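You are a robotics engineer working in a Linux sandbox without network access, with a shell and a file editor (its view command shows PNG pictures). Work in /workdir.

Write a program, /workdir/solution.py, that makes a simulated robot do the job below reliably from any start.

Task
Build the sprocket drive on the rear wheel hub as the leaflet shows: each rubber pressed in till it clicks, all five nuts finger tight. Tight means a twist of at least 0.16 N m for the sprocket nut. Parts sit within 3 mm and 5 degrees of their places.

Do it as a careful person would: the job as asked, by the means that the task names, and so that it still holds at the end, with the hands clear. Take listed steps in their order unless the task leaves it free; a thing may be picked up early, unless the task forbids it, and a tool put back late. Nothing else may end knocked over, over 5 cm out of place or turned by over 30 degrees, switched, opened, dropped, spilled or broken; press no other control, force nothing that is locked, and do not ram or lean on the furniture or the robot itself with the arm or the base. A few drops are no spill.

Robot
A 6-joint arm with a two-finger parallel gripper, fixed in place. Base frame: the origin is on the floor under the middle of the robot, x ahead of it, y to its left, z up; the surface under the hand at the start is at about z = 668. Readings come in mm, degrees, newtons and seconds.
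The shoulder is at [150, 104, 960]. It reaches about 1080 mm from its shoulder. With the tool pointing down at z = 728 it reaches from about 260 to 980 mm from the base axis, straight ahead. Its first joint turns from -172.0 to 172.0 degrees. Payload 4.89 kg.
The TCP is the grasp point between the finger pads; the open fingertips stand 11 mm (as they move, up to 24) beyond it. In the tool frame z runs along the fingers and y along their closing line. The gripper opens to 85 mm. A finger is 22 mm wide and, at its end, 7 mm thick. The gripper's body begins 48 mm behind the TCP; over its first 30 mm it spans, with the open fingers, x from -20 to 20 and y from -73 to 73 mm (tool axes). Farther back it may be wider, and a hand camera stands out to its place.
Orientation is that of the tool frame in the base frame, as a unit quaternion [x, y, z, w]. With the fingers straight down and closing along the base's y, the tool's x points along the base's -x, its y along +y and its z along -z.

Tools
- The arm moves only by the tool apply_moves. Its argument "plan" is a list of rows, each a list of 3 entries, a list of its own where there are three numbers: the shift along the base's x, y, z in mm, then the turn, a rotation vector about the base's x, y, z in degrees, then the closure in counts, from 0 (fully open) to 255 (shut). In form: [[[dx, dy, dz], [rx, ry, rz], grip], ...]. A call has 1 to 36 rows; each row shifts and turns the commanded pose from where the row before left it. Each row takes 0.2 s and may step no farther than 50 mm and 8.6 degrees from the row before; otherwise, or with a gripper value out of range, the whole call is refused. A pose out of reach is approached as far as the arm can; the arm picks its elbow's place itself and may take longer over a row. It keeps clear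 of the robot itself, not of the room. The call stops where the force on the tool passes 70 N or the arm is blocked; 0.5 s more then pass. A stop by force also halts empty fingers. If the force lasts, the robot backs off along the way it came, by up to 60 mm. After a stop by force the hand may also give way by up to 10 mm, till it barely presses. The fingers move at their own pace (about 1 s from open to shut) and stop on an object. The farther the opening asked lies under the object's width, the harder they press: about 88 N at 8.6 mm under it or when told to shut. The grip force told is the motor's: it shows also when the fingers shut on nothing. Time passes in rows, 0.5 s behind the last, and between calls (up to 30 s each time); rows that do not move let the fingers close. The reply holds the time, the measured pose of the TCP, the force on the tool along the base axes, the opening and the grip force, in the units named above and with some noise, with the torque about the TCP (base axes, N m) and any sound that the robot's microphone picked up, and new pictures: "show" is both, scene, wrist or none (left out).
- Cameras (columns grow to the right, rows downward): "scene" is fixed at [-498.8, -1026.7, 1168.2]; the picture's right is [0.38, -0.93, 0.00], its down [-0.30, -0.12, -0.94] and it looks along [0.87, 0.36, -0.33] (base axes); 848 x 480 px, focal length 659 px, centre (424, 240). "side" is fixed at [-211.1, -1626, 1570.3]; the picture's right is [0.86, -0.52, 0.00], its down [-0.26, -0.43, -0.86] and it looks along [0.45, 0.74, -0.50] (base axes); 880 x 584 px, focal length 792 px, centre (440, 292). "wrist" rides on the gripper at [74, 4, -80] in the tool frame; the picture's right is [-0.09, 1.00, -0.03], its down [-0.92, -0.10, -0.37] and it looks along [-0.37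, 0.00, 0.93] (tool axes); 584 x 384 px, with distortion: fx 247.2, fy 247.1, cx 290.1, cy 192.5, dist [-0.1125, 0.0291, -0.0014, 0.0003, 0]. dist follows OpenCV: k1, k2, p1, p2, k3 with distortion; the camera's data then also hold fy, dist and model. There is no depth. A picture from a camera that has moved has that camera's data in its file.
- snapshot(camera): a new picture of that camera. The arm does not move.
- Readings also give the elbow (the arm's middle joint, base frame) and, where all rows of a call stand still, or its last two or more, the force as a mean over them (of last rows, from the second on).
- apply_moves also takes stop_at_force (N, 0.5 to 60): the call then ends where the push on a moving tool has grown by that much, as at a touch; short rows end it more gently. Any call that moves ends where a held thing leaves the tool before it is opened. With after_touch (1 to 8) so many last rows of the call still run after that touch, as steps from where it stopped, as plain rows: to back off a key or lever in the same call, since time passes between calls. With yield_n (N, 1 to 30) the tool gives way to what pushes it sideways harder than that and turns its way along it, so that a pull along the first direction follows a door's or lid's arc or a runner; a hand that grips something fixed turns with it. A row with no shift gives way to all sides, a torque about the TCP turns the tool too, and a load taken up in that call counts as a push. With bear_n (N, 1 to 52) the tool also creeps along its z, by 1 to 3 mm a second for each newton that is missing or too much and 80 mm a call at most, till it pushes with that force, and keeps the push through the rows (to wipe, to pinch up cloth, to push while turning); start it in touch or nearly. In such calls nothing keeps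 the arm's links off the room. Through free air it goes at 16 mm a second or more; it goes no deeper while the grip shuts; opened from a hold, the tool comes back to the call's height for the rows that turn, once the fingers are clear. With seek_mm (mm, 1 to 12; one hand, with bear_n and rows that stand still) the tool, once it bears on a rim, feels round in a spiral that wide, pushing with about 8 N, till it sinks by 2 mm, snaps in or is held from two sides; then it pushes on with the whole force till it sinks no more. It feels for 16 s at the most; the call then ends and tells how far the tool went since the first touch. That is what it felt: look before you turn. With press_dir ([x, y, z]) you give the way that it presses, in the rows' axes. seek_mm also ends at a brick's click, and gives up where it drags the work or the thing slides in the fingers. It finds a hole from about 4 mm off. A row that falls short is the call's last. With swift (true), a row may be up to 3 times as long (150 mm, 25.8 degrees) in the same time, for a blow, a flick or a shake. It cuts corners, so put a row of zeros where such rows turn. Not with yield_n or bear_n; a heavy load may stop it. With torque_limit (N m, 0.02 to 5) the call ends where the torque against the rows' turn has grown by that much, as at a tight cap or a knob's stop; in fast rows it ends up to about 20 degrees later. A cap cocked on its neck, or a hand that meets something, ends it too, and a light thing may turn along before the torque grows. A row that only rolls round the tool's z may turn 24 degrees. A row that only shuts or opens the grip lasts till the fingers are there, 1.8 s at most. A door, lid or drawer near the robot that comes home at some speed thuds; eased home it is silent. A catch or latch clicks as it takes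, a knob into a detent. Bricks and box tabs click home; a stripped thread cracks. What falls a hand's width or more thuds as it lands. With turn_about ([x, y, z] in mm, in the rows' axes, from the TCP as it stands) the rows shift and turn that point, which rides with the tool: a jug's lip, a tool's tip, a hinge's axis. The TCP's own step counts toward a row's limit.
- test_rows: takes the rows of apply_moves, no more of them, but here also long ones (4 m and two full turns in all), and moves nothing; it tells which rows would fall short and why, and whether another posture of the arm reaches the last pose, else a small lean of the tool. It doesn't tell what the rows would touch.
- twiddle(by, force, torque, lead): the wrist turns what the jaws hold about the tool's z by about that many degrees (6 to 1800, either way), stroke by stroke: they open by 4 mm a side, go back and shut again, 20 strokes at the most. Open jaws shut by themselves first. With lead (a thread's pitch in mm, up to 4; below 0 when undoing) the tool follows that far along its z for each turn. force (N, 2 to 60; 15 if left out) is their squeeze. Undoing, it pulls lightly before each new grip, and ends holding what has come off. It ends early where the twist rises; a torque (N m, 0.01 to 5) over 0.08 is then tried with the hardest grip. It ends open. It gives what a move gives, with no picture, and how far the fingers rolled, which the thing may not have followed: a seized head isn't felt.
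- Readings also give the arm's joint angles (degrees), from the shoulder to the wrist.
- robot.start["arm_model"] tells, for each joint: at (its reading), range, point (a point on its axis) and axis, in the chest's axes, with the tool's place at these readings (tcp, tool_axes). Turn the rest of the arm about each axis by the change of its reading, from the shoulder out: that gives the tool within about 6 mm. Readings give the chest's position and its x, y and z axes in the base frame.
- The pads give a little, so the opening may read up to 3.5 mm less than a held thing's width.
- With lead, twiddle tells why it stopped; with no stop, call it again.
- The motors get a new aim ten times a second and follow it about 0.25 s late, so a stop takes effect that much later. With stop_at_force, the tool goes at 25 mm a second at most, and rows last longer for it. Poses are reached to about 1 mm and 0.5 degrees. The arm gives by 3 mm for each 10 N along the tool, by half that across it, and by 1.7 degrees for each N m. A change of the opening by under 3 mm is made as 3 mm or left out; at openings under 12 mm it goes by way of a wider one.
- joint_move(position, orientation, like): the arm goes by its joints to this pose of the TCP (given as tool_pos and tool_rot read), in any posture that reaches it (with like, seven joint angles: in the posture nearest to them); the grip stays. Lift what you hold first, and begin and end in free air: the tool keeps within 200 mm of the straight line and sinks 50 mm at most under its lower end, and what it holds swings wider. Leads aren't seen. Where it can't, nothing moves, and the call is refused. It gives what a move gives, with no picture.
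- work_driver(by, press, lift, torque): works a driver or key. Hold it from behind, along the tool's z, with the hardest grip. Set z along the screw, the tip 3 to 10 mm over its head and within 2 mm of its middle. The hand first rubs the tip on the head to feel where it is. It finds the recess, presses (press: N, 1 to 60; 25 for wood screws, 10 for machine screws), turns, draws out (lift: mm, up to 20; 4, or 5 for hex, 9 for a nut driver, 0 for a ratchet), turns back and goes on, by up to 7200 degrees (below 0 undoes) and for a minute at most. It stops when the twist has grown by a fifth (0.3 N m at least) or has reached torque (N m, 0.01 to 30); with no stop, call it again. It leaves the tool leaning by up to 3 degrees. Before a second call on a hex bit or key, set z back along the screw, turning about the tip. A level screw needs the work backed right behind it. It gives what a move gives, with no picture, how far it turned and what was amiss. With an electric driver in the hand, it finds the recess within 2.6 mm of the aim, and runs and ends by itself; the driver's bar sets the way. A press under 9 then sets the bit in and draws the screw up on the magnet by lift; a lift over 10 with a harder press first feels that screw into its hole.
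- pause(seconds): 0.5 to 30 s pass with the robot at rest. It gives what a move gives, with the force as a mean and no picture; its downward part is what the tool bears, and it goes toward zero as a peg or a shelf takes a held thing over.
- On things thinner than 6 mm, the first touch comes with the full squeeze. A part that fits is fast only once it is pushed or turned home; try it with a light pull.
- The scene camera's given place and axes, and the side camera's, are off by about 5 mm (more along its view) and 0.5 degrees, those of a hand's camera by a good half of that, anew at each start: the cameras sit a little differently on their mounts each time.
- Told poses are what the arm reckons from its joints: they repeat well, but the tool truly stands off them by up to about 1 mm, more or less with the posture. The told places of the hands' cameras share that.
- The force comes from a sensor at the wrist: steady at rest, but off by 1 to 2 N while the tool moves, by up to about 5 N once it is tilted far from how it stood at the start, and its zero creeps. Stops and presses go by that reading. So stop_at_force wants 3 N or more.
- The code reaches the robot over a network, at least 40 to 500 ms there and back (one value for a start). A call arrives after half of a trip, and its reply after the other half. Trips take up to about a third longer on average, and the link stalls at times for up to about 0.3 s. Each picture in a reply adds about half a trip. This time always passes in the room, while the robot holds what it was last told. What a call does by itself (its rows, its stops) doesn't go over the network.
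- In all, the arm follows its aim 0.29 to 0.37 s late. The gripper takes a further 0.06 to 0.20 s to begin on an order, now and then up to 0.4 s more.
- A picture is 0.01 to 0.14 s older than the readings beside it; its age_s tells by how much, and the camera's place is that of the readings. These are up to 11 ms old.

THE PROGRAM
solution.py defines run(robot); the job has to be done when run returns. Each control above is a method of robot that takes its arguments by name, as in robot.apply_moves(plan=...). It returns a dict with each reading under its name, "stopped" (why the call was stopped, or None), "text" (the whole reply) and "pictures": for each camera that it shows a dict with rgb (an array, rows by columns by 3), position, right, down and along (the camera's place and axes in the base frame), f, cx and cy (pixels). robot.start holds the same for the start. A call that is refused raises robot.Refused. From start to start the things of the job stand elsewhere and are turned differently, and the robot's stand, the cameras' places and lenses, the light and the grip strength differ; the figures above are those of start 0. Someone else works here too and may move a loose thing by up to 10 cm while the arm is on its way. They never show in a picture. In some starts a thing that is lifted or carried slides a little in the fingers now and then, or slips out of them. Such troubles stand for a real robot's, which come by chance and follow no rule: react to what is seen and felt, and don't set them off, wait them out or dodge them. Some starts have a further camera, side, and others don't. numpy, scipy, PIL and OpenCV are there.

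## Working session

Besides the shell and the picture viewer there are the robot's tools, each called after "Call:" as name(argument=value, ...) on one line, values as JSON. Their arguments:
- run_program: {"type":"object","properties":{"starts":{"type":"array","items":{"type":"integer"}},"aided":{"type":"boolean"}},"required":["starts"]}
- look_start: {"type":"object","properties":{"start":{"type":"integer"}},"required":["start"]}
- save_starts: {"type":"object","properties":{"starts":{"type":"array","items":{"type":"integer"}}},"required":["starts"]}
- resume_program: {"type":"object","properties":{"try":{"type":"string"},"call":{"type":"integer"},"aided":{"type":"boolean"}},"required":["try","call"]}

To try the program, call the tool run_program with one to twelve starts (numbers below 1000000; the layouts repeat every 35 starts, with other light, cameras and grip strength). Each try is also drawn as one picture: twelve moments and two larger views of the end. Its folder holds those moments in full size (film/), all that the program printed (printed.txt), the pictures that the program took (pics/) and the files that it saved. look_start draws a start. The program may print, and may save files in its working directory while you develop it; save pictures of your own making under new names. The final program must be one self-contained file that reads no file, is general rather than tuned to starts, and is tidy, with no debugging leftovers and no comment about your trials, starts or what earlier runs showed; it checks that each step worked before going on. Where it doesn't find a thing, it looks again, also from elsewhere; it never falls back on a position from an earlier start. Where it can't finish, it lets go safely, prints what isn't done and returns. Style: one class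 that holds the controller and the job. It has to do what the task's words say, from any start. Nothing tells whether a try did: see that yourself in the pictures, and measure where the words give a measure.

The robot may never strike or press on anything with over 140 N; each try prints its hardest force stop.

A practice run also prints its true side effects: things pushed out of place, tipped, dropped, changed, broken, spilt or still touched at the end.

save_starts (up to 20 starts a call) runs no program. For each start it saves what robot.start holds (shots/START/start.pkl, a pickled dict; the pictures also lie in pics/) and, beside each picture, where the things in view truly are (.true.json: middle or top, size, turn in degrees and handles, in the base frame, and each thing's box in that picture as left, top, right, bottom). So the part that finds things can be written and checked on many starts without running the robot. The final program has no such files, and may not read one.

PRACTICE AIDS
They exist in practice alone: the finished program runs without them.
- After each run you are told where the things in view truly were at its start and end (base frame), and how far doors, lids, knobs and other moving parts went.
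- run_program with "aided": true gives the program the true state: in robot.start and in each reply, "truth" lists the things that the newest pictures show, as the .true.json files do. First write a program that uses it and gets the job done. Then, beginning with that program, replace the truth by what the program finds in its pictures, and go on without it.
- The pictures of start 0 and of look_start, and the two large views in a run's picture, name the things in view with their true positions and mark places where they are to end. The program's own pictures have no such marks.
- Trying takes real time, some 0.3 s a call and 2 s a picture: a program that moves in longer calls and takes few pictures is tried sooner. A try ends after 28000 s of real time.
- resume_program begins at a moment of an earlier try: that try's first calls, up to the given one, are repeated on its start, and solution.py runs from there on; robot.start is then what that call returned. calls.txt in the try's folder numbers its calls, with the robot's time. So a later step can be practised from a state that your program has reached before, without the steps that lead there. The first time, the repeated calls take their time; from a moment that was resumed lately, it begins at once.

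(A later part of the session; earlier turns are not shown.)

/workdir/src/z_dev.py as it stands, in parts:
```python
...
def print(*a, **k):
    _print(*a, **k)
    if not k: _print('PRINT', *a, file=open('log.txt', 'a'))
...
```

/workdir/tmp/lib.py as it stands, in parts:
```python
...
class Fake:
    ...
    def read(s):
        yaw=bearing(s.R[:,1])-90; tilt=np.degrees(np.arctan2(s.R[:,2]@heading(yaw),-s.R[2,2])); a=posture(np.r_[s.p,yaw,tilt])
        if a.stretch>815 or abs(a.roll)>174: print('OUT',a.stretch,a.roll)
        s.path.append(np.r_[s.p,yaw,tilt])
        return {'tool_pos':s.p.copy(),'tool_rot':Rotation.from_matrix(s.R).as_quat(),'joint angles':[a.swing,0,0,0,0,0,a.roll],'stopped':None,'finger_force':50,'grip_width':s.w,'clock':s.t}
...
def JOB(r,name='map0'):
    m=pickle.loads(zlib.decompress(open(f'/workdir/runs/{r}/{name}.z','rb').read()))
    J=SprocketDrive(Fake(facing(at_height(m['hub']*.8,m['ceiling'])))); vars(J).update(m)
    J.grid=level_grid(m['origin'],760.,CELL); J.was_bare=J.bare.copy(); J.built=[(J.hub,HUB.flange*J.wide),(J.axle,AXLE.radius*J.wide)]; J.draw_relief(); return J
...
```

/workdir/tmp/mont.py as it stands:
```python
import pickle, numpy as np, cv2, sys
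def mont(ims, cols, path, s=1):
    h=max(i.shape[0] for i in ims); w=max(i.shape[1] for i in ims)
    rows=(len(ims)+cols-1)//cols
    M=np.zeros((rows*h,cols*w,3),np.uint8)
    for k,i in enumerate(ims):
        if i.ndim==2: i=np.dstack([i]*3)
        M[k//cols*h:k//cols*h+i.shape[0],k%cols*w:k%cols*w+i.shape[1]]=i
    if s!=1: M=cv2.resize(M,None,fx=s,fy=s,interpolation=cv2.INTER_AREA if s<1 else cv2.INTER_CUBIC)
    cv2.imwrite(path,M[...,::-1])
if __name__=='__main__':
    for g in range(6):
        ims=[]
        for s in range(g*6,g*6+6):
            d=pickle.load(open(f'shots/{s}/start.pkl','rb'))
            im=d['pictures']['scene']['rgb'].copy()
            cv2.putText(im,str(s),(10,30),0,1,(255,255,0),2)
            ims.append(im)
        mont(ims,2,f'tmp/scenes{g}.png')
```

View /workdir/runs/027_start198/film.png

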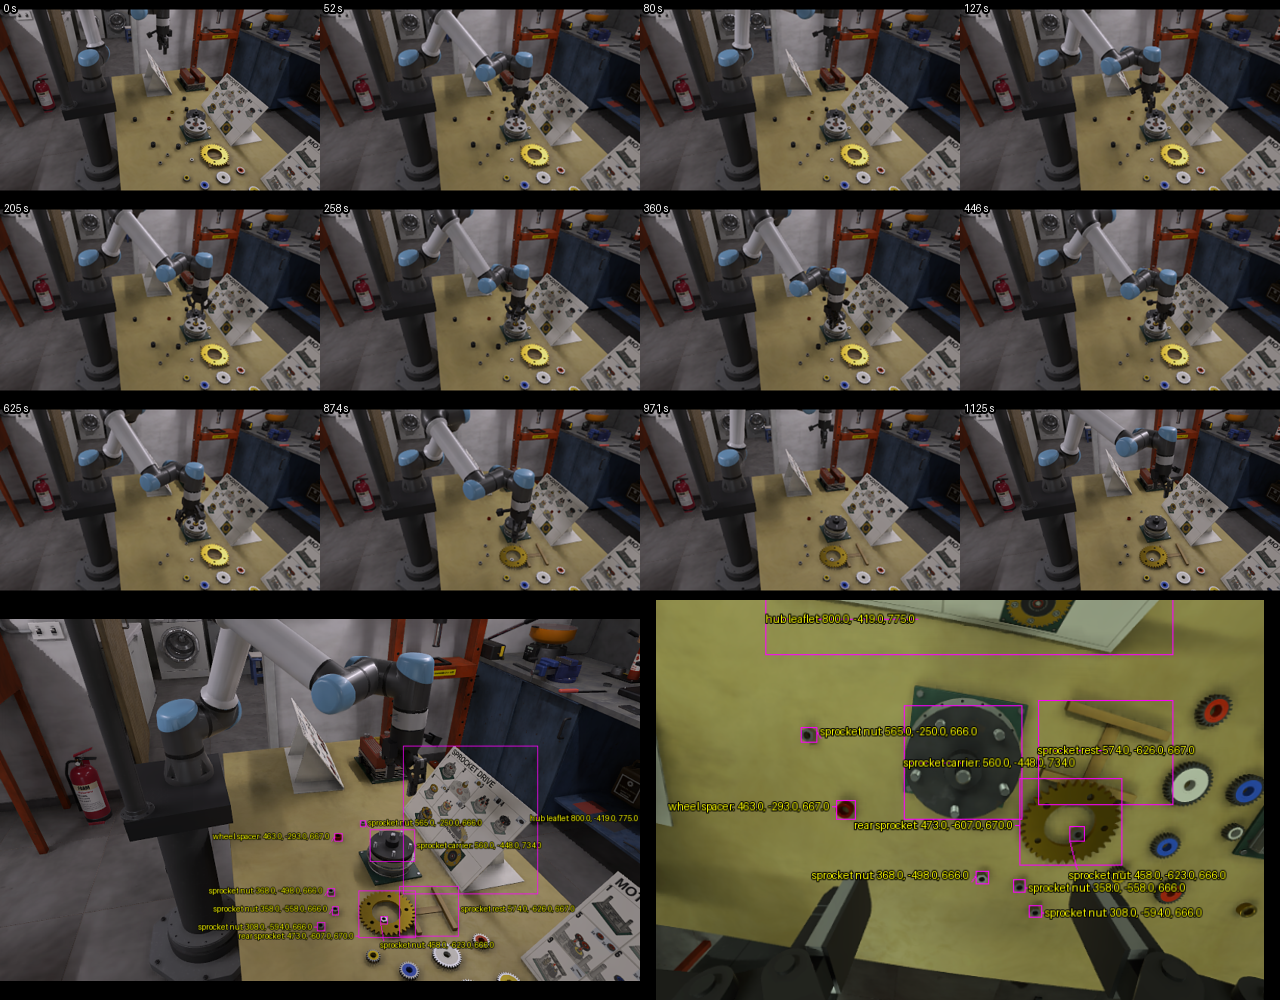

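```bash
cd /workdir && for r in 027_start198 027_start163; do n=$(grep -n "sprocket slipped" runs/$r/log.txt | head -1 | cut -d: -f1); sed -n "$((n-4)),$((n+12))p" runs/$r/log.txt | cut -c1-230; echo; done; cat src/d_parts.py
```

```text
317 t738 put_wheel>take>pick>seize>settle d[  30.58 -232.56   20.15] j-82.6 F[0.5, 0.7, 1.0] T[-0.08, 0.06, 0.0] w42.0 f0.1  
318 t744 put_wheel>take>pick>seize>feel d[  30.98 -232.46  -25.85] j-82.6 F[0.1, 0.4, 1.1] T[-0.05, 0.02, 0.01] w42.4 f0.1  
319 t746 put_wheel>take>pick>seize>grip d[  31.18 -232.36  -24.85] j-82.1 F[-0.4, 1.7, 4.6] T[-0.17, -0.07, 0.01] w31.2 f85.6  
320 t749 put_wheel>hover_over>travel>follow d[ 28.38 -66.06  96.45] j-84.8 F[0.1, 0.4, 0.3] T[-0.02, -0.01, 0.0] w18.4 f0.0 STOP stopped in row 10: the held thing left the tool; the commanded pose is now the measured on 
PRINT Trying again: the sprocket slipped out of the fingers.
321 t751 put_wheel>take>locate>visit>look_round>look_inward>travel>follow d[  2.88 -22.66  99.25] j-82.5 F[0.3, 0.6, 0.7] T[-0.04, 0.04, -0.02] w84.8 f0.0  
   look v076 put_wheel>take>locate>visit>look_round>look_inward>look
323 t760 put_wheel>take>locate>visit>look_round>look_inward>travel>follow d[  3.38 -23.16  98.55] j137.8 F[0.2, 0.3, 0.3] T[0.0, 0.03, -0.03] w84.8 f0.1  
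   look v077 put_wheel>take>locate>visit>look_round>look_inward>look
   measure sprocket q0.00 d[  3.24 -23.24 -53.47] a0.0 lean[0. 0.] err[ 90.56 135.52  -5.72] yaw38.0 tilt174
   likeness sprocket 0.00
   measure sprocket q0.00 d[  3.24 -23.24 -41.32] a0.0 lean[0. 0.] err[ 90.56 135.52   6.43] yaw38.0 tilt174
   likeness sprocket 0.00
325 t769 put_wheel>take>locate>visit>find_on_hub>travel>follow d[ -0.32   1.14 112.65] j-112.5 F[0.6, 0.3, 0.6] T[-0.01, 0.09, -0.02] w84.8 f0.1  
326 t770 put_wheel>take>locate>visit>find_on_hub>travel>follow d[ -0.32   1.04 112.55] j-119.7 F[0.1, 0.5, 1.0] T[-0.05, 0.01, -0.02] w84.8 f0.1  
   look v078 put_wheel>take>locate>visit>find_on_hub>look
328 t776 put_wheel>take>locate>visit>find_on_hub>travel>follow d[ -0.92  -0.26 110.95] j-0.4 F[0.1, 0.4, 0.7] T[-0.05, 0.0, -0.03] w84.8 f0.1  

296 t711 put_wheel>take>pick>seize>settle d[  30.43 -232.45   19.36] j-82.4 F[-0.5, 0.5, 0.1] T[-0.04, -0.06, 0.02] w42.4 f0.1  
297 t717 put_wheel>take>pick>seize>feel d[  30.63 -232.55  -26.04] j-82.4 F[-1.2, 0.9, 3.3] T[-0.06, -0.11, 0.03] w42.4 f0.0  
298 t718 put_wheel>take>pick>seize>grip d[  30.93 -232.95  -24.84] j-82.4 F[-0.5, 1.4, 5.2] T[-0.17, 0.04, 0.0] w31.2 f30.6  
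299 t720 put_wheel>hover_over>travel>follow d[  31.03 -222.05   54.66] j-82.5 F[-0.5, 0.9, 0.1] T[-0.12, -0.07, -0.01] w18.4 f0.0 STOP stopped in row 4: the held thing left the tool; the commanded pose is now the measured one 
PRINT Trying again: the sprocket slipped out of the fingers.
300 t723 put_wheel>take>locate>visit>look_round>travel>follow d[  11.63 -175.45   98.66] j-85.2 F[-0.6, 0.1, 0.2] T[-0.01, -0.1, 0.01] w85.2 f0.1  
   look v068 put_wheel>take>locate>visit>look_round>look
302 t730 put_wheel>take>locate>visit>look_round>travel>follow d[  12.13 -175.75   98.26] j85.1 F[-0.3, 0.4, 0.3] T[-0.02, -0.05, 0.01] w85.2 f0.1  
   look v069 put_wheel>take>locate>visit>look_round>look
   measure sprocket q0.80 d[  14.6  -191.03  -42.34] a21.7 lean[-0.  0.] err[ 0.07  0.02 -0.39] yaw-104.0 tilt0
   measure sprocket q0.80 d[  14.6  -191.04  -42.34] a21.7 lean[-0.  0.] err[ 0.08  0.01 -0.4 ] yaw-104.0 tilt0
   likeness sprocket 0.85
304 t734 put_wheel>take>pick>travel>follow d[ -11.17 -148.75   19.16] j87.8 F[-0.1, 0.9, 0.2] T[-0.13, 0.0, 0.02] w54.4 f0.1  
   look v070 put_wheel>take>pick>look
   measure sprocket q0.66 d[  14.95 -191.14  -41.64] a21.7 lean[-0. -0.] err[ 0.43 -0.1   0.3 ] yaw-104.0 tilt0
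306 t736 put_wheel>take>pick>seize>settle>follow d[ -11.07 -148.75   19.36] j87.8 F[0.0, 0.9, 0.2] T[-0.12, 0.01, 0.02] w42.4 f0.0  
307 t742 put_wheel>take>pick>seize>feel d[ -11.17 -148.35  -26.44] j87.8 F[-0.3, 0.7, 0.2] T[-0.08, -0.04, 0.01] w42.4 f0.3  

# ---------------------------------------------------------------- the bench and the parts in pictures

def tint(rgb):
    """Colour without brightness: the logarithms of red and of blue over green."""
    rgb = np.log(np.asarray(rgb) + 3.0)
    return rgb[..., [0, 2]] - rgb[..., [1]]


def colour_at(views, points):
    """The median colour of those points that are in sight."""
    pixels = [project(view, points) for view in views]
    colours = np.vstack([sample(v.rgb, p)[sample(v.clear, p) > 0.99] for v, p in zip(views, pixels)])
    return np.median(colours, 0) if len(colours) else np.zeros(3)


def disc(radius):
    """A round brush for the map."""
    return cv2.getStructuringElement(cv2.MORPH_ELLIPSE, (2 * round(radius / CELL) + 1,) * 2)


def bare_bench(view, grid, bench_tint, white):
    """Which cells of a grid on the bench are in sight, and which of them show bare bench."""
    pixels = project(view, grid)
    seen = sample(view.clear, pixels) > 0.99
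    rgb = cv2.GaussianBlur(sample(view.rgb, pixels), (0, 0), 0.7)
    slope = np.hypot(*(cv2.Sobel(np.log(rgb.mean(2) + 10), -1, dx, 1 - dx, scale=0.125)
                       for dx in (0, 1)))
    off_colour = np.linalg.norm(tint(cv2.blur(rgb, (3, 3))) - bench_tint, axis=2)
    alike = off_colour < 0.03 + 0.3 * np.linalg.norm(bench_tint - white)
    plain = cv2.medianBlur((seen & alike & (slope < 0.08)).astype(np.uint8), 3)
    plain = cv2.morphologyEx(plain, cv2.MORPH_OPEN, np.ones((3, 3)))
    _, patch, stats, _ = cv2.connectedComponentsWithStats(plain, connectivity=4)
    plain &= (stats[:, cv2.CC_STAT_AREA] > 400)[patch]
    return seen, seen & (cv2.dilate(plain, disc(CELL)) > 0)


def tall_things(grid, bare, known):
    """A safe guess at the height of the large things on the map that are not among the known ones.

    Seen from the robot, they are taken to rise a little more steeply than a standing leaflet.
    """
    def polar(cells, size, way=0):
        root = tuple((ARM.root - grid[0, 0])[:2] / CELL)
        return cv2.warpPolar(cells.astype(np.float32), size, root, 900, cv2.WARP_FILL_OUTLIERS + way)

    other = (~bare & ~known).astype(np.uint8)
    large = cv2.dilate(cv2.morphologyEx(other, cv2.MORPH_OPEN, disc(32)), disc(16)) & other
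    open_bench = cv2.findNonZero(cv2.morphologyEx(bare.astype(np.uint8), cv2.MORPH_OPEN, disc(20)))
    if open_bench is None:
        raise RuntimeError("the bench was not made out")
    bench = cv2.fillConvexPoly(np.zeros_like(other), cv2.convexHull(open_bench), 1)
    rays = polar(large, (900, 2880)) * (polar(bench, (900, 2880)).cumsum(1) > 0)
    passed = rays.cumsum(1)
    depth = passed - np.maximum.accumulate(passed * (rays == 0), 1)
    return np.minimum(2.5 * CELL * polar(depth, bare.shape, cv2.WARP_INVERSE_MAP), 330.0)


def part_outline(kind, values, wide, tall):
    """Outline and solids of a part. values: centre of its top, its angle, its lean about x and y."""
    size, origin = PARTS[kind], np.zeros(3)
    rings, solids = [circle(origin, size.bore * wide, int(kind in ("rubber", "nut", "carrier")))], []
    if kind == "carrier":
        plate, tips = (UP * (z - size.height) * tall for z in (size.disc, size.studs))
        rings += [circle(p, STUDS.tip * wide, count=20) for p in five(tips, STUDS.pitch * wide, values[3])]
        rings += [circle(plate, size.radius * wide), circle(origin, size.width / 2 * wide)]
        solids = [(*(values[:3] + plate), values[2], size.width / 2 * wide)]
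    elif kind == "sprocket":
        holes = five(origin, STUDS.pitch * wide, values[3])
        rings += [circle(p, STUDS.hole * wide, count=20) for p in holes]
    elif kind == "nut":
        rings.append(hexagon(origin, size.radius * wide, values[3]))
    else:
        rings.append(circle(origin, size.radius * wide))
    outline, lean = np.vstack(rings), turn([values[4], values[5], 0.0]).T
    return np.c_[outline[:, :3] @ lean + values[:3], outline[:, 3:6] @ lean, outline[:, 6]], solids


def proportions(part, views, wide, tall):
    """Fits a small part's bore and rim each by itself. Gives the share of them that then lies
    on edges, and by how much they miss the part's sizes. Blur makes a wall look thicker."""
    def shape(values):
        bore, rim = (part_outline(part.kind, np.r_[values[:4], 0, 0], wide * (1 + more / radius), tall)[0]
                     for more, radius in zip(values[4:], (size.bore, size.radius)))
        return np.vstack([bore[:36], rim[36:]]), []

    size = PARTS[part.kind]
    values, support = fit(shape, np.r_[part.top, part.angle, 0, 0], [2, 2, 2, 5, 2, 2], views)
    return support, np.maximum(abs(values[4:] - (-0.6, 0.25)) - (0.6, 0.5), 0).sum()


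def lying_outline(kind, middle, angle, eye, wide, tall):
    """The edges that a small part shows to this eye when it lies with its bore along angle."""
    size, axes = PARTS[kind], np.array([heading(angle + 90), UP, heading(angle)])
    sight, radius = axes @ (eye - middle), size.radius * wide
    end = UP * np.copysign(size.height * tall / 2, sight[2])
    near, far = (hexagon(at, radius, 30.0) if kind == "nut" else circle(at, radius) for at in (end, -end))
    flank = radius * (1.155 * heading(0.0) if kind == "nut" else unit(np.cross(UP, sight)))
    flanks = [np.r_[side + share * end, UP, 0]
              for side in (flank, -flank) for share in np.linspace(-0.8, 0.8, 12)]
    outline = np.vstack([near, circle(end, size.bore * wide), far[far[:, :2] @ sight[:2] > 0], flanks])
    return np.c_[outline[:, :3] @ axes + middle, outline[:, 3:6] @ axes, outline[:, 6]]


def spot_lying(views, kind, middle, wide, tall):
    """The best (score, middle, angle) of a part that lies on its side about there."""
    shifts = level_grid(np.zeros(3), 12.0, 0.75).reshape(-1, 1, 3)
    best = (-1.0, middle, 0.0)
    for angle in np.arange(0.0, 180.0, 5.0):
        scores = np.zeros(len(shifts))
        for view in views:
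            outline = lying_outline(kind, middle, angle, view.position, wide, tall)
            pixels = project(view, outline[:, :3] + shifts)
            scores += along_edges(view.edges, pixels, trace(view, outline, ())[1]).mean(1) / len(views)
        if scores.max() > best[0]:
            best = (scores.max(), middle + shifts[scores.argmax(), 0], angle)
    return best


def shows_bush(view, top, wide):
    """Whether a rubber has the bright rim of its steel bush on top."""
    *bush, rubber = (colour_at([view], circle(top, radius * wide)[:, :3]).mean()
                     for radius in (6.0, 6.4, 6.8, 9.5))
    return max(bush) > 1.25 * rubber


def has_colour(kind, colour, white):
    """Whether a top face's colour suits the kind: red, golden or colourless."""
    red, blue = tint(colour) - white
    if kind == "spacer":
        return red > 0.6
    if kind in ("sleeve", "sprocket"):
        return red < 0.6 and blue < -0.3
    return red < 0.35 and blue > -0.4


def spot_parts(view, kind, centre, half, wide, tall):
    """Rough (score, top, angle) of upright parts of a kind whose tops lie level with centre."""
    size = PARTS[kind]
    step = (view.position[2] - centre[2]) / view.focal[0]
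    step = step if kind in LARGE else min(step, 1.0)
    grid = level_grid(centre, half + size.radius * wide, step)
    field = edge_field(view, grid)

    def rings(radius, below=0.0):
        level = edge_field(view, grid - np.float32(UP * below * tall)) if below else field
        return ring_map(level, radius * wide / step)

    if kind == "sprocket":
        return [best_wheel(grid, rings(size.bore), rings(STUDS.hole), STUDS.pitch * wide)]
    if kind == "carrier":
        body = (rings(size.radius, size.height - size.disc) + rings(size.bore)) / 2
        return [best_wheel(grid, body, rings(STUDS.tip, size.height - size.studs), STUDS.pitch * wide)]
    score = 0.6 * rings(size.bore) + 0.4 * rings(size.radius + 0.4 * (kind == "nut"))
    angles = np.arange(0.0, 60.0, 4.0)
    sides = np.array([hexagon(np.zeros(3), size.radius * wide / step, a) for a in angles])
    found = []
    for row, col in zip(*peaks(score, int(15 / step), 25)):
        match = along_edges(field, sides[..., :2] + (col, row), sides[..., 3:5])
        found.append((score[row, col], grid[row, col].copy(), angles[match.sum(1).argmax()]))
    return found
```

```bash
cd /workdir && cat src/c_fit.py src/b_vision.py; cat tmp/lib.py tmp/see.py
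```

```text
# ---------------------------------------------------------------- outlines
# An outline is an array of rows: point, tangent, and +1 or -1 where its outside is
# known to be the brighter or the darker side. A solid is (x, y, foot, top, radius).

def circle(centre, radius, outside=0, count=36):
    angles = np.arange(count) * 360.0 / count
    return np.c_[centre + radius * heading(angles), heading(angles + 90), np.full(count, outside)]


def hexagon(centre, flat, angle):
    normals = np.repeat(angle + 60.0 * np.arange(6), 7)
    along = np.tile(np.linspace(-0.42, 0.42, 7), 6)[:, None]
    tangents = heading(normals + 90)
    return np.c_[centre + flat * (heading(normals) + along * tangents), tangents, np.zeros(42)]


def hidden(points, eye, solids):
    """Which points lie behind one of the upright cylinders, seen from eye."""
    slope = (eye - points)[:, :2] / np.maximum(eye[2] - points[:, 2:], 1.0)
    behind = np.zeros(len(points), bool)
    for x, y, foot, top, radius in solids:
        offset = (x, y) - points[:, :2]
        rise = (offset * slope).sum(1) / ((slope ** 2).sum(1) + 1e-9)
        rise = np.clip(rise, np.maximum(foot - points[:, 2], 0), np.maximum(top - points[:, 2], 0))
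        near = np.linalg.norm(offset - slope * rise[:, None], axis=1) < radius
        behind |= near & (points[:, 2] < top - 1.0)
    return behind


def trace(view, outline, solids):
    """An outline in a picture: its pixels, its directions there, and which of them are in sight."""
    pixels = project(view, outline[:, :3])
    along = unit(project(view, outline[:, :3] + 0.1 * outline[:, 3:6]) - pixels)
    visible = (sample(view.clear, pixels) > 0.99) & ~hidden(outline[:, :3], view.position, solids)
    return pixels, along, visible


def agreement(views, outline, solids=()):
    """For each point of an outline that a view has in sight, how well it runs along an edge."""
    scores = [np.zeros(1)]
    for view in views:
        pixels, along, visible = trace(view, outline, solids)
        scores.append(along_edges(view.edges, pixels, along)[visible])
    return np.concatenate(scores)


def find_edges(view, outline, solids, reach):
    """For each visible point of an outline, the strongest edge within reach pixels across it."""
    pixels, along, visible = trace(view, outline, solids)
    normal = np.c_[-along[:, 1], along[:, 0]]
    ticks = 0.25 * np.arange(-round(4 * reach) - 3, round(4 * reach) + 4)
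    line = pixels[:, None] + normal[:, None] * ticks[:, None]
    profile = np.mean([sample(view.tone, line + k * along[:, None], cv2.INTER_CUBIC)
                       for k in (-0.8, 0.0, 0.8)], 0)
    step, ticks = profile[:, 6:] - profile[:, :-6], ticks[3:-3]
    strength = np.linalg.norm(step, axis=2) * (step.sum(2) * outline[:, 6:] >= 0)
    best = np.clip((strength * np.exp(-0.5 * (ticks / reach) ** 2)).argmax(1), 1, len(ticks) - 2)
    before, peak, after = (strength[np.arange(len(best)), best + k] for k in (-1, 0, 1))
    between = np.clip(0.5 * (before - after) / np.minimum(before - 2 * peak + after, -1e-9), -1, 1)
    return Record(pixels=pixels + normal * (ticks[best] + 0.25 * between)[:, None],
                  normal=normal, visible=visible, found=visible & (peak > 0.04))


def fit(shape, guess, slack, views, reaches=(3.0, 2.0, 1.5), calibrate=False):
    """Fits shape(values) -> (outline, solids) to the edges in the views.

    slack is how far each value may be expected to lie from its guess. With calibrate, the last
    six values are the camera's error on its bracket. Returns the values and the share of the
    visible outline that lies on an edge.
    """
    def misses(values):
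        points = shape(values)[0][:, :3]
        if calibrate:
            for view in views:
                aim_view(view, values[-6:])
        return np.concatenate([((project(v, points) - e.pixels) * e.normal).sum(1)[e.found]
                               for v, e in zip(views, edges)])

    guess, slack = np.array(guess, float), np.array(slack, float)
    change = np.zeros(len(guess))
    for reach in reaches:
        outline, solids = shape(guess + slack * change)
        edges = [find_edges(view, outline, solids, reach) for view in views]
        change = least_squares(lambda c: np.r_[misses(guess + slack * c), np.repeat(0.1 * c, 9)],
                               change, loss="cauchy", f_scale=reach / 5, max_nfev=15).x
        close = abs(misses(guess + slack * change)) < 0.5
    visible = max(sum(e.visible.sum() for e in edges), 0.25 * len(outline))
    return guess + slack * change, close.sum() / visible


def hub_shape(values):
    """values: centre of the face, angle of a pocket, scale of width, scale of height."""
    centre, angle, wide, tall = values[:3], values[3], values[4], values[5]
    tip = centre + UP * AXLE.height * tall
    rings = [circle(p, HUB.pocket * wide) for p in five(centre, HUB.pitch * wide, angle)]
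    rings += [circle(centre, HUB.radius * wide), circle(centre, HUB.seal * wide),
              circle(tip, AXLE.tip * wide)]
    return np.vstack(rings), [(*centre, tip[2], (AXLE.radius + 1) * wide)]


def axle_scale(views, face, wide):
    """The kit's scale of height: the one that puts the axle's end on edges in all views."""
    def on_edges(tall):
        grid = level_grid(face + UP * AXLE.height * tall, 12.0, 0.5)
        maps = [ring_map(edge_field(view, grid), AXLE.tip * wide / 0.5) for view in views]
        return np.mean(maps, 0)[len(grid) // 2, len(grid) // 2]

    return max(np.arange(0.7, 1.45, 0.005), key=on_edges)


# ---------------------------------------------------------------- pictures

def aim_view(view, mount):
    """Sets a view's true pose from its told pose and the camera's error on its bracket."""
    view.position = view.told_position + view.tool_axes @ mount[:3]
    view.axes = turn(mount[3:]).T @ view.told_axes


def project(view, points):
    """Pixel positions of points; far outside the picture for those out of the lens's field."""
    if points.size > 100000:    # in pieces, to spare memory
        return np.concatenate([np.float32(project(view, half)) for half in np.array_split(points, 2)])
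    q = (points - view.position) @ view.axes.T
    depth = np.maximum(q[..., 2], 0.4 * np.hypot(q[..., 0], q[..., 1]) + 1e-6)
    x, y = q[..., 0] / depth, q[..., 1] / depth
    k1, k2, p1, p2, k3 = view.dist
    r = x * x + y * y
    gain = 1 + r * (k1 + r * (k2 + r * k3))
    bent = np.stack([x * gain + 2 * p1 * x * y + p2 * (r + 2 * x * x),
                     y * gain + 2 * p2 * x * y + p1 * (r + 2 * y * y)], -1)
    return bent * view.focal + view.middle


def make_view(picture, mount, position, axes, opening):
    """A wrist picture with its camera model and a mask of what the hand leaves visible."""
    view = Record(
        rgb=np.asarray(picture["rgb"]),
        tool_axes=axes,
        told_position=np.array(picture["position"], float),
        told_axes=Rotation.from_matrix([picture[k] for k in ("right", "down", "along")]).as_matrix(),
        focal=np.array([picture["f"], picture.get("fy", picture["f"])]),
        middle=np.array([picture["cx"], picture["cy"]]),
        dist=picture.get("dist", [0.0] * 5))
    view.tone = np.sqrt(view.rgb / max(np.median(view.rgb[:200]), 1.0) + 0.05).astype(np.float32)
    view.edges = edge_directions(view.tone, 0.6)
    aim_view(view, mount)
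    clear = np.ones(view.rgb.shape[:2], np.uint8)
    for block in hand_blocks(opening):
        corners = project(view, position + block @ axes.T)
        cv2.fillConvexPoly(clear, cv2.convexHull(corners.astype(np.int32)), 0)
    view.clear = cv2.erode(clear, np.ones((9, 9)), borderValue=0).astype(np.float32)
    return view


def sample(image, pixels, method=cv2.INTER_LINEAR):
    """The image's values at a list or a grid of pixel positions."""
    image, grid = np.asarray(image, np.float32), np.float32(pixels).reshape(len(pixels), -1, 2)
    return cv2.remap(image, grid, None, method).reshape(pixels.shape[:-1] + image.shape[2:])


def level_grid(centre, half, step):
    """A square of points on the level plane through centre; columns run along x."""
    ticks = step * np.arange(-round(half / step), round(half / step) + 1)
    grid = np.empty((len(ticks), len(ticks), 3), np.float32)
    grid[..., 0], grid[..., 1], grid[..., 2] = centre[0] + ticks, centre[1] + ticks[:, None], centre[2]
    return grid


def edge_directions(tone, blur):
    """Cosine and sine of twice the angle of each pixel's gradient; weak edges fade."""
    tone = cv2.GaussianBlur(tone, (0, 0), blur)
    gx, gy = (cv2.Sobel(tone, -1, dx, 1 - dx, scale=0.125) for dx in (1, 0))
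    xx, yy, xy = (gx * gx).sum(2), (gy * gy).sum(2), (gx * gy).sum(2)
    return np.array([xx - yy, 2 * xy]) / (xx + yy + np.float32(0.025 ** 2))


def edge_field(view, grid):
    """A view's edge directions on a level grid."""
    pixels = project(view, grid)
    clear = cv2.erode(sample(view.clear, pixels), np.ones((3, 3)))
    return edge_directions(sample(view.tone, pixels), 0.8) * clear


def along_edges(field, cells, tangents):
    """For each cell, how well (-1 to 1) an edge there runs along the tangent."""
    twice = 2 * np.arctan2(tangents[..., 1], tangents[..., 0])
    return -sample(field[0], cells) * np.cos(twice) - sample(field[1], cells) * np.sin(twice)


def ring_map(field, radius):
    """How well (-1 to 1) a circle of so many cells, centred on each cell, lies along edges."""
    size = int(radius + 2)
    y, x = np.mgrid[-size:size + 1, -size:size + 1]
    band = np.maximum(0.0, 1 - abs(np.hypot(x, y) - radius))
    twice = 2 * np.arctan2(y, x)
    return sum(cv2.filter2D(part, -1, (band * wave(twice) / band.sum()).astype(np.float32),
                            borderType=cv2.BORDER_CONSTANT)
               for part, wave in zip(field, (np.cos, np.sin)))


def peaks(score, spacing, count):
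    """Rows and columns of the highest local maxima."""
    rows, cols = np.nonzero((score == maximum_filter(score, spacing)) & (score > 0))
    best = np.argsort(-score[rows, cols])[:count]
    return rows[best], cols[best]


def best_wheel(grid, centre_map, hole_map, pitch):
    """The best (score, centre, angle) of a round thing with five holes or studs on a circle."""
    step = grid[0, 1, 0] - grid[0, 0, 0]
    angles = np.arange(0.0, 72.0, 1.5)
    offsets = np.array([five(0.0, pitch / step, a)[:, :2] for a in angles])
    best = (-1.0, grid[0, 0], 0.0)
    for row, col in zip(*peaks(centre_map, 5, 40)):
        holes = sample(hole_map, offsets + (col, row)).mean(1)
        score = 0.4 * centre_map[row, col] + 0.6 * holes.max()
        if score > best[0]:
            best = (score, grid[row, col].copy(), angles[holes.argmax()])
    return best


def spot_hub(view, centre, half, sizes):
    """Searches a level square for the hub's face: (score, centre, angle, apparent size)."""
    step = (view.position[2] - centre[2]) / view.focal[0]
    grid = level_grid(centre, half, step)
    field = edge_field(view, grid)
    found = []
    for size in sizes:
        rim, seal, pocket = (ring_map(field, r * size / step)
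                             for r in (HUB.radius, HUB.seal, HUB.pocket))
        found.append(best_wheel(grid, (rim + seal) / 2, pocket, HUB.pitch * size) + (size,))
    return max(found, key=lambda f: f[0])


def crossing(sights):
    """The point nearest to several lines of sight, each given by two points."""
    matrix, vector = np.zeros((3, 3)), np.zeros(3)
    for eye, point in sights:
        across = np.eye(3) - np.outer(unit(point - eye), unit(point - eye))
        matrix += across
        vector += across @ eye
    return np.linalg.solve(matrix, vector)


import glob,os
open('/workdir/tmp/_all.py','w').write(''.join(open(_f).read() for _f in sorted(glob.glob('/workdir/src/[a-w]_*.py'))))
exec(compile(open('/workdir/tmp/_all.py').read(),'/workdir/tmp/_all.py','exec'))
import pickle,time,json,sys
from mont import mont
np.set_printoptions(precision=2, suppress=True, linewidth=200)
def D(path):
    d=pickle.load(open(path,'rb')); p=d['pictures']['wrist']
    if p['rgb'].ndim<3: p['rgb']=cv2.imdecode(p['rgb'],1)
    return d
def V(d,mount=None):
    if isinstance(d,str): d=D(d)
    v=make_view(d['pictures']['wrist'],d['mount'] if mount is None else mount,np.array(d['tool_pos']),Rotation.from_quat(d['tool_rot']).as_matrix(),d['grip_width']); v.d=d
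    return v
def RUN(r): return [D(f) for f in sorted(glob.glob(f'/workdir/runs/{r}/v*.pkl'))]
def TRUTH(r): return pickle.load(open(f'/workdir/runs/{r}/truth.pkl','rb'))
def gam(im): return (255*np.clip(im/max(np.percentile(im,99.5),1),0,1)**0.75).astype(np.uint8)
NAMES={'sleeve':'distance sleeve','rubber':'cush rubber','nut':'sprocket nut','spacer':'wheel spacer','carrier':'sprocket carrier','sprocket':'rear sprocket'}

class Fake:
    """kinematic stand-in for the robot"""
    class Refused(Exception): pass
    def __init__(s,pose):
        s.p=np.array(pose[:3],float); s.R=attitude(*pose[3:]); s.t=0; s.w=85.; s.path=[]; s.start=s.read()
    def read(s):
        yaw=bearing(s.R[:,1])-90; tilt=np.degrees(np.arctan2(s.R[:,2]@heading(yaw),-s.R[2,2])); a=posture(np.r_[s.p,yaw,tilt])
        if a.stretch>815 or abs(a.roll)>174: print('OUT',a.stretch,a.roll)
        s.path.append(np.r_[s.p,yaw,tilt])
        return {'tool_pos':s.p.copy(),'tool_rot':Rotation.from_matrix(s.R).as_quat(),'joint angles':[a.swing,0,0,0,0,0,a.roll],'stopped':None,'finger_force':50,'grip_width':s.w,'clock':s.t}
    def apply_moves(s,plan,**k):
        for d,r,g in plan:
            assert np.linalg.norm(d)<=50 and np.linalg.norm(r)<=8.6,(d,r)
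            s.p+=d; s.R=turn(r)@s.R; s.t+=.2; s.w=np.interp(g,COUNTS[::-1],WIDTHS[::-1]); o=s.read()
        s.t+=.7
        return o
import zlib
def JOB(r,name='map0'):
    m=pickle.loads(zlib.decompress(open(f'/workdir/runs/{r}/{name}.z','rb').read()))
    J=SprocketDrive(Fake(facing(at_height(m['hub']*.8,m['ceiling'])))); vars(J).update(m)
    J.grid=level_grid(m['origin'],760.,CELL); J.was_bare=J.bare.copy(); J.built=[(J.hub,HUB.flange*J.wide),(J.axle,AXLE.radius*J.wide)]; J.draw_relief(); return J
R11=[f'011_start{s}' for s in (0,7,20,34,11,24,28,31)]
def PAIRS(r):
    ds=[d for d in RUN(r) if d['by']=='look_round']; return [(ds[i]['note'],[V(ds[i]),V(ds[i+1])]) for i in range(0,len(ds)-1,2)]
from lib import *
# see.py cols scale run:n[:x0,y0,x1,y1] ...
ims=[]
for a in sys.argv[3:]:
    r,n,*c=a.split(':'); im=D(f'/workdir/runs/{r}/v{int(n):03d}.pkl')['pictures']['wrist']['rgb']
    if c: x0,y0,x1,y1=map(int,c[0].split(',')); im=im[y0:y1,x0:x1]
    ims.append(gam(im.astype(float)))
mont(ims,int(sys.argv[1]),'m.png',float(sys.argv[2]))
```

```bash
cd /workdir && cat > tmp/t64.py <<'E'
import re,glob,numpy as np,collections,sys
S=collections.defaultdict(list)
for r in sorted(sum([glob.glob('/workdir/runs/'+a+'*') for a in sys.argv[1:]],[])):
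    A=open(r+'/log.txt').read().split('\n')
    for a,b in zip(A,A[1:]):
        g=re.match(r'\s+likeness (\w+) (\S+)',b); e=re.search(r'err\[([^]]*)\]',a)
        if g and e:
            err=np.hypot(*np.array(e[1].split(),float)[:2]); S[g[1],err<5].append((float(g[2]),r[-12:].replace('start','')))
for k in sorted(S):
    L=sorted(S[k],reverse=not k[1]); print(k,len(L),' '.join(f'{v:.2f}' for v,_ in L[:22]),'median',L[len(L)//2][0], {r for _,r in L[:8]})
E
python3 tmp/t64.py 017 019 020 021 026 027; grep -A1 "measure nut" runs/027_start195/log.txt | grep -B1 likeness | grep measure | cut -c1-70 | head; grep "measure sprocket" runs/027_start198/log.txt | grep -v q0.00 | cut -c1-130 | head -30; grep -B4 "measure sprocket" runs/027_start198/log.txt | grep -c look
```

```text
('carrier', np.False_) 8 0.05 0.05 0.05 0.05 0.05 0.05 0.05 0.05 median 0.05 {'s/017_9', '020_126', '026_160', 's/026_6', '020_125'}
('carrier', np.True_) 40 0.65 0.67 0.68 0.69 0.69 0.69 0.70 0.70 0.70 0.71 0.72 0.72 0.72 0.73 0.73 0.73 0.73 0.73 0.74 0.74 0.74 0.74 median 0.74 {'026_174', '027_198', '027_122', '020_122', '021_130', '020_126', '026_163', '027_163'}
('nut', np.False_) 453 0.63 0.61 0.60 0.59 0.58 0.57 0.57 0.57 0.53 0.52 0.51 0.51 0.50 0.42 0.37 0.33 0.33 0.32 0.31 0.31 0.30 0.30 median 0.0 {'027_195', '020_120'}
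('nut', np.True_) 354 -0.63 -0.45 -0.44 -0.37 -0.25 -0.10 -0.10 -0.06 0.00 0.00 0.00 0.00 0.00 0.00 0.00 0.00 0.00 0.00 0.00 0.00 0.00 0.00 median 0.87 {'s/019_4', '021_131', 's/017_6', '027_199', '/019_13', 's/017_8'}
('rubber', np.False_) 1956 0.37 0.36 0.34 0.32 0.32 0.32 0.31 0.30 0.29 0.29 0.28 0.28 0.28 0.28 0.28 0.28 0.28 0.27 0.27 0.27 0.27 0.27 median 0.0 {'020_128', '027_209', 's/017_9', '/019_10'}
('rubber', np.True_) 262 -0.42 -0.09 -0.01 0.00 0.06 0.07 0.10 0.10 0.12 0.17 0.18 0.19 0.20 0.21 0.22 0.22 0.23 0.24 0.24 0.25 0.25 0.26 median 0.84 {'/019_13', 's/017_9', '/019_10'}
('sleeve', np.False_) 49 0.78 0.77 0.76 0.76 0.76 0.74 0.71 0.40 0.40 0.30 0.28 0.26 0.24 0.24 0.23 0.23 0.18 0.17 0.11 0.06 0.00 0.00 median 0.0 {'s/017_4'}
('sleeve', np.True_) 45 0.00 0.62 0.63 0.65 0.66 0.68 0.68 0.69 0.69 0.70 0.70 0.70 0.70 0.70 0.71 0.71 0.71 0.71 0.71 0.71 0.71 0.71 median 0.73 {'026_174', 's/017_4', '027_195', '021_124', '/019_12', '020_125', 's/017_8'}
('spacer', np.False_) 16 0.00 0.00 0.00 0.00 0.00 0.00 0.00 0.00 0.00 0.00 0.00 0.00 0.00 0.00 0.00 0.00 median 0.0 {'020_128', 's/017_6', 's/017_9', 's/017_8'}
('spacer', np.True_) 33 0.64 0.69 0.71 0.71 0.71 0.71 0.72 0.72 0.72 0.72 0.72 0.73 0.73 0.73 0.73 0.73 0.74 0.74 0.74 0.74 0.75 0.76 median 0.74 {'/019_13', '020_119', 's/019_4', '020_127', '021_124', '021_132'}
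('sprocket', np.False_) 15 0.28 0.22 0.05 0.05 0.05 0.05 0.05 0.05 0.05 0.00 0.00 0.00 0.00 0.00 0.00 median 0.05 {'027_209', '026_163', '027_198'}
('sprocket', np.True_) 34 0.61 0.82 0.82 0.84 0.84 0.84 0.85 0.85 0.85 0.85 0.86 0.87 0.87 0.87 0.88 0.88 0.89 0.89 0.89 0.89 0.90 0.90 median 0.89 {'s/026_6', '027_198', '027_122', '020_128', '020_122', '/019_12', '020_120', '027_163'}
   measure nut q0.00 d[-126.55   36.23  -51.66] a0.0 lean[0. 0.] err[9
   measure nut q0.70 d[-225.87  -17.31  -52.94] a57.4 lean[ 0. -0.] er
   measure nut q0.22 d[-66.05  66.   -54.08] a56.9 lean[-0.  0.] err[1
   measure nut q0.14 d[-70.4  -64.93 -50.57] a13.8 lean[ 0. -0.] err[4
   measure nut q0.00 d[-145.73  -47.24  -51.66] a0.0 lean[0. 0.] err[ 
   measure nut q0.80 d[-111.09 -132.76  -52.41] a15.4 lean[-0. -0.] er
   measure nut q0.82 d[-225.96  -17.27  -52.56] a56.4 lean[-0. -0.] er
   measure nut q0.70 d[-191.3  -134.47  -52.22] a57.0 lean[ 0. -0.] er
   measure nut q0.80 d[-191.51 -134.61  -52.87] a56.9 lean[ 0. -0.] er
   measure nut q0.81 d[-226.    -17.34  -53.17] a57.0 lean[ 0. -0.] er
   measure sprocket q0.87 d[  13.34 -186.34  -42.26] a21.6 lean[-0.  0.] err[ 0.66 -0.58 -0.51] yaw-104.0 tilt0
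   measure sprocket q0.87 d[  13.32 -186.35  -42.2 ] a21.5 lean[-0.  0.] err[ 0.64 -0.59 -0.45] yaw-104.0 tilt0
   measure sprocket q0.93 d[  13.16 -186.24  -41.32] a21.6 lean[-0.  0.] err[ 0.48 -0.48  0.43] yaw-104.0 tilt0
   measure sprocket q0.84 d[ -87.47 -158.54  -48.05] a55.7 lean[-0. -0.] err[-0.16  0.22 -0.3 ] yaw38.0 tilt174
   measure sprocket q0.84 d[ -87.4  -158.57  -48.18] a55.7 lean[-0. -0.] err[-0.09  0.19 -0.43] yaw38.0 tilt174
   measure sprocket q0.84 d[ -87.47 -158.53  -48.09] a55.7 lean[-0. -0.] err[-0.15  0.22 -0.35] yaw38.0 tilt174
   measure sprocket q0.85 d[ -87.35 -158.73  -46.93] a55.6 lean[-0. -0.] err[-0.04  0.03  0.81] yaw38.0 tilt174
   measure sprocket q0.56 d[ -89.31 -159.82  -50.  ] a53.3 lean[-0. -0.] err[-2.   -1.07 -2.26] yaw38.0 tilt174
   measure sprocket q0.81 d[ -87.18 -158.71  -48.38] a55.9 lean[ 0. -0.] err[ 0.14  0.05 -0.64] yaw38.0 tilt174
   measure sprocket q0.82 d[ -87.04 -158.8   -47.55] a55.5 lean[-0. -0.] err[ 0.27 -0.04  0.2 ] yaw38.0 tilt174
   measure sprocket q0.82 d[ -87.05 -158.76  -47.84] a55.6 lean[-0. -0.] err[ 0.26  0.   -0.09] yaw38.0 tilt174
   measure sprocket q0.82 d[ -87.03 -158.84  -47.53] a55.5 lean[-0. -0.] err[ 0.29 -0.08  0.22] yaw38.0 tilt174
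37
```

```bash
cd /workdir/tmp && python3 see.py 2 1.2 027_start195:80 027_start195:82 && python3 - <<'E'
from lib import *
mp=sorted(glob.glob('/workdir/runs/027_start195/map*.z'))[0].split('/')[-1][:-2]; J=JOB('027_start195',mp)
print([h[:2].round() for h in J.hints['nut'][:14]])
E
```

```text
[array([ 468., -465.], dtype=float32), array([ 503., -582.], dtype=float32), array([ 583., -581.], dtype=float32), array([ 577., -705.], dtype=float32), array([ 632., -839.], dtype=float32), array([ 876., -638.], dtype=float32), array([ 568., -412.], dtype=float32), array([ 548., -495.], dtype=float32), array([ 563., -249.], dtype=float32), array([ 761., -382.], dtype=float32), array([ 507., -374.], dtype=float32), array([ 549., -190.], dtype=float32), array([ 699., -777.], dtype=float32), array([ 631., -776.], dtype=float32)]
```

View /workdir/tmp/m.png

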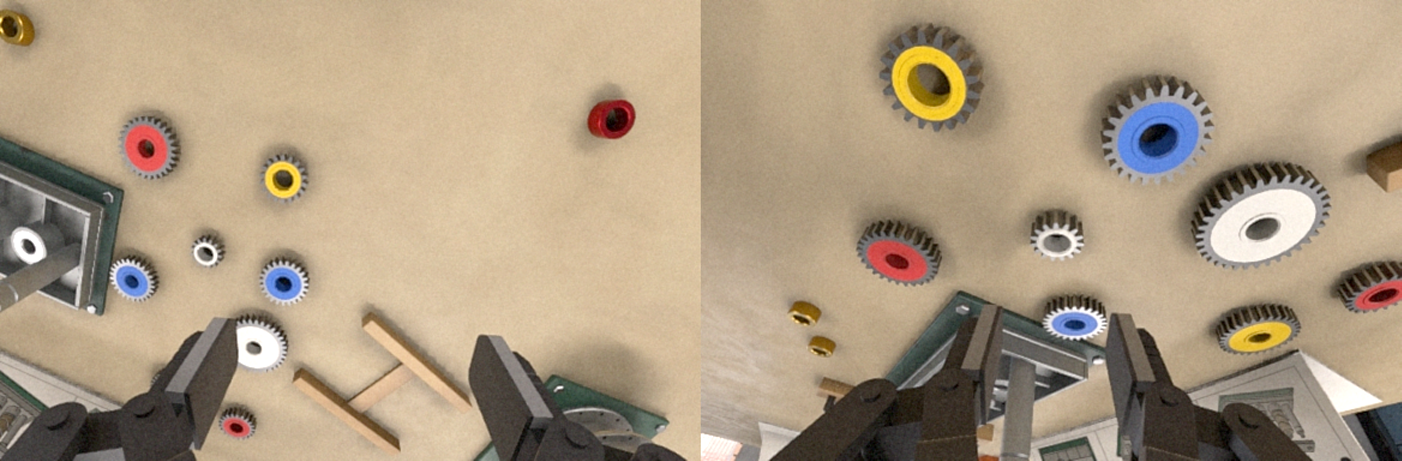

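```bash
cd /workdir && cat >> tmp/t64.py <<'E'
for k in ('nut','rubber'): print(k,[(v,r) for v,r in sorted(S[k,True]) if 0.45<v<0.76])
E
python3 tmp/t64.py 015 016 017 019 020 021 026 027 | tail -2; for r in runs/02[24]*; do grep -h "likeness nut" $r/log.txt | awk '$3>0.45{printf "%s ",$3}'; echo; done
```

```text
nut [(0.63, '/019_13'), (0.7, 's/017_6'), (0.71, '/019_12'), (0.71, '021_130'), (0.72, '021_131'), (0.73, '/019_13'), (0.75, '020_120'), (0.75, '021_130')]
rubber [(0.53, 's/016_1'), (0.53, 's/016_1'), (0.55, '/016_24'), (0.55, '/016_24'), (0.56, 's/016_1'), (0.57, '/016_18'), (0.57, '/016_24'), (0.57, 's/016_1'), (0.58, '/016_24'), (0.6, '/016_11'), (0.61, '/016_24'), (0.61, '/016_24'), (0.64, '/016_24'), (0.64, '/016_24'), (0.64, 's/016_1'), (0.65, '/016_24'), (0.65, '/016_24'), (0.65, '/016_24'), (0.65, '/016_24'), (0.69, 's/017_6'), (0.69, 's/017_9'), (0.71, '/019_10'), (0.71, 's/017_9'), (0.72, '021_131'), (0.72, 's/017_9'), (0.74, '021_130'), (0.74, '026_174'), (0.74, '026_174'), (0.75, '/019_13'), (0.75, '021_131'), (0.75, '026_174'), (0.75, '026_174'), (0.75, '027_122')]
0.93 0.90 0.93 0.92 0.90 0.93 0.84 0.91 
0.89 0.89 0.90 0.88 0.89 0.85 0.50 0.87 
0.83 0.87 0.96 0.87 0.86 0.91 0.82 0.84 0.86 0.90 0.89 0.89 
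0.82 0.81 0.81 0.89 0.56 0.83 0.84 0.54 0.53 0.83 
0.92 0.88 0.84 0.84 0.91 0.85 
0.83 0.88 0.87 0.87 0.87 0.73 0.89 
0.81 0.74 0.76 0.80 
0.83 0.90 0.84 0.81 0.81 0.57 0.84 
0.78 0.87 0.73 0.80 0.85 0.78 0.76 0.72 0.75 
0.89 0.92 0.89 0.92 0.90 0.91 0.91 0.92 
0.76 0.84 0.82 0.80 0.80 
0.92 0.89 0.85 0.90 0.92 0.90 0.91 0.91 0.88 
0.87 0.84 
0.80 0.93 0.92 0.83 0.82 0.88 0.89 0.89 0.85 0.87 0.90 0.90 0.91 
0.91 0.91 0.86 0.91 0.84 0.90 0.89 0.85 0.82 0.91 0.91 0.93 0.90 0.90 0.90 
0.85 0.86 0.81 0.78 0.83 0.81 0.80 0.77 0.81 
```

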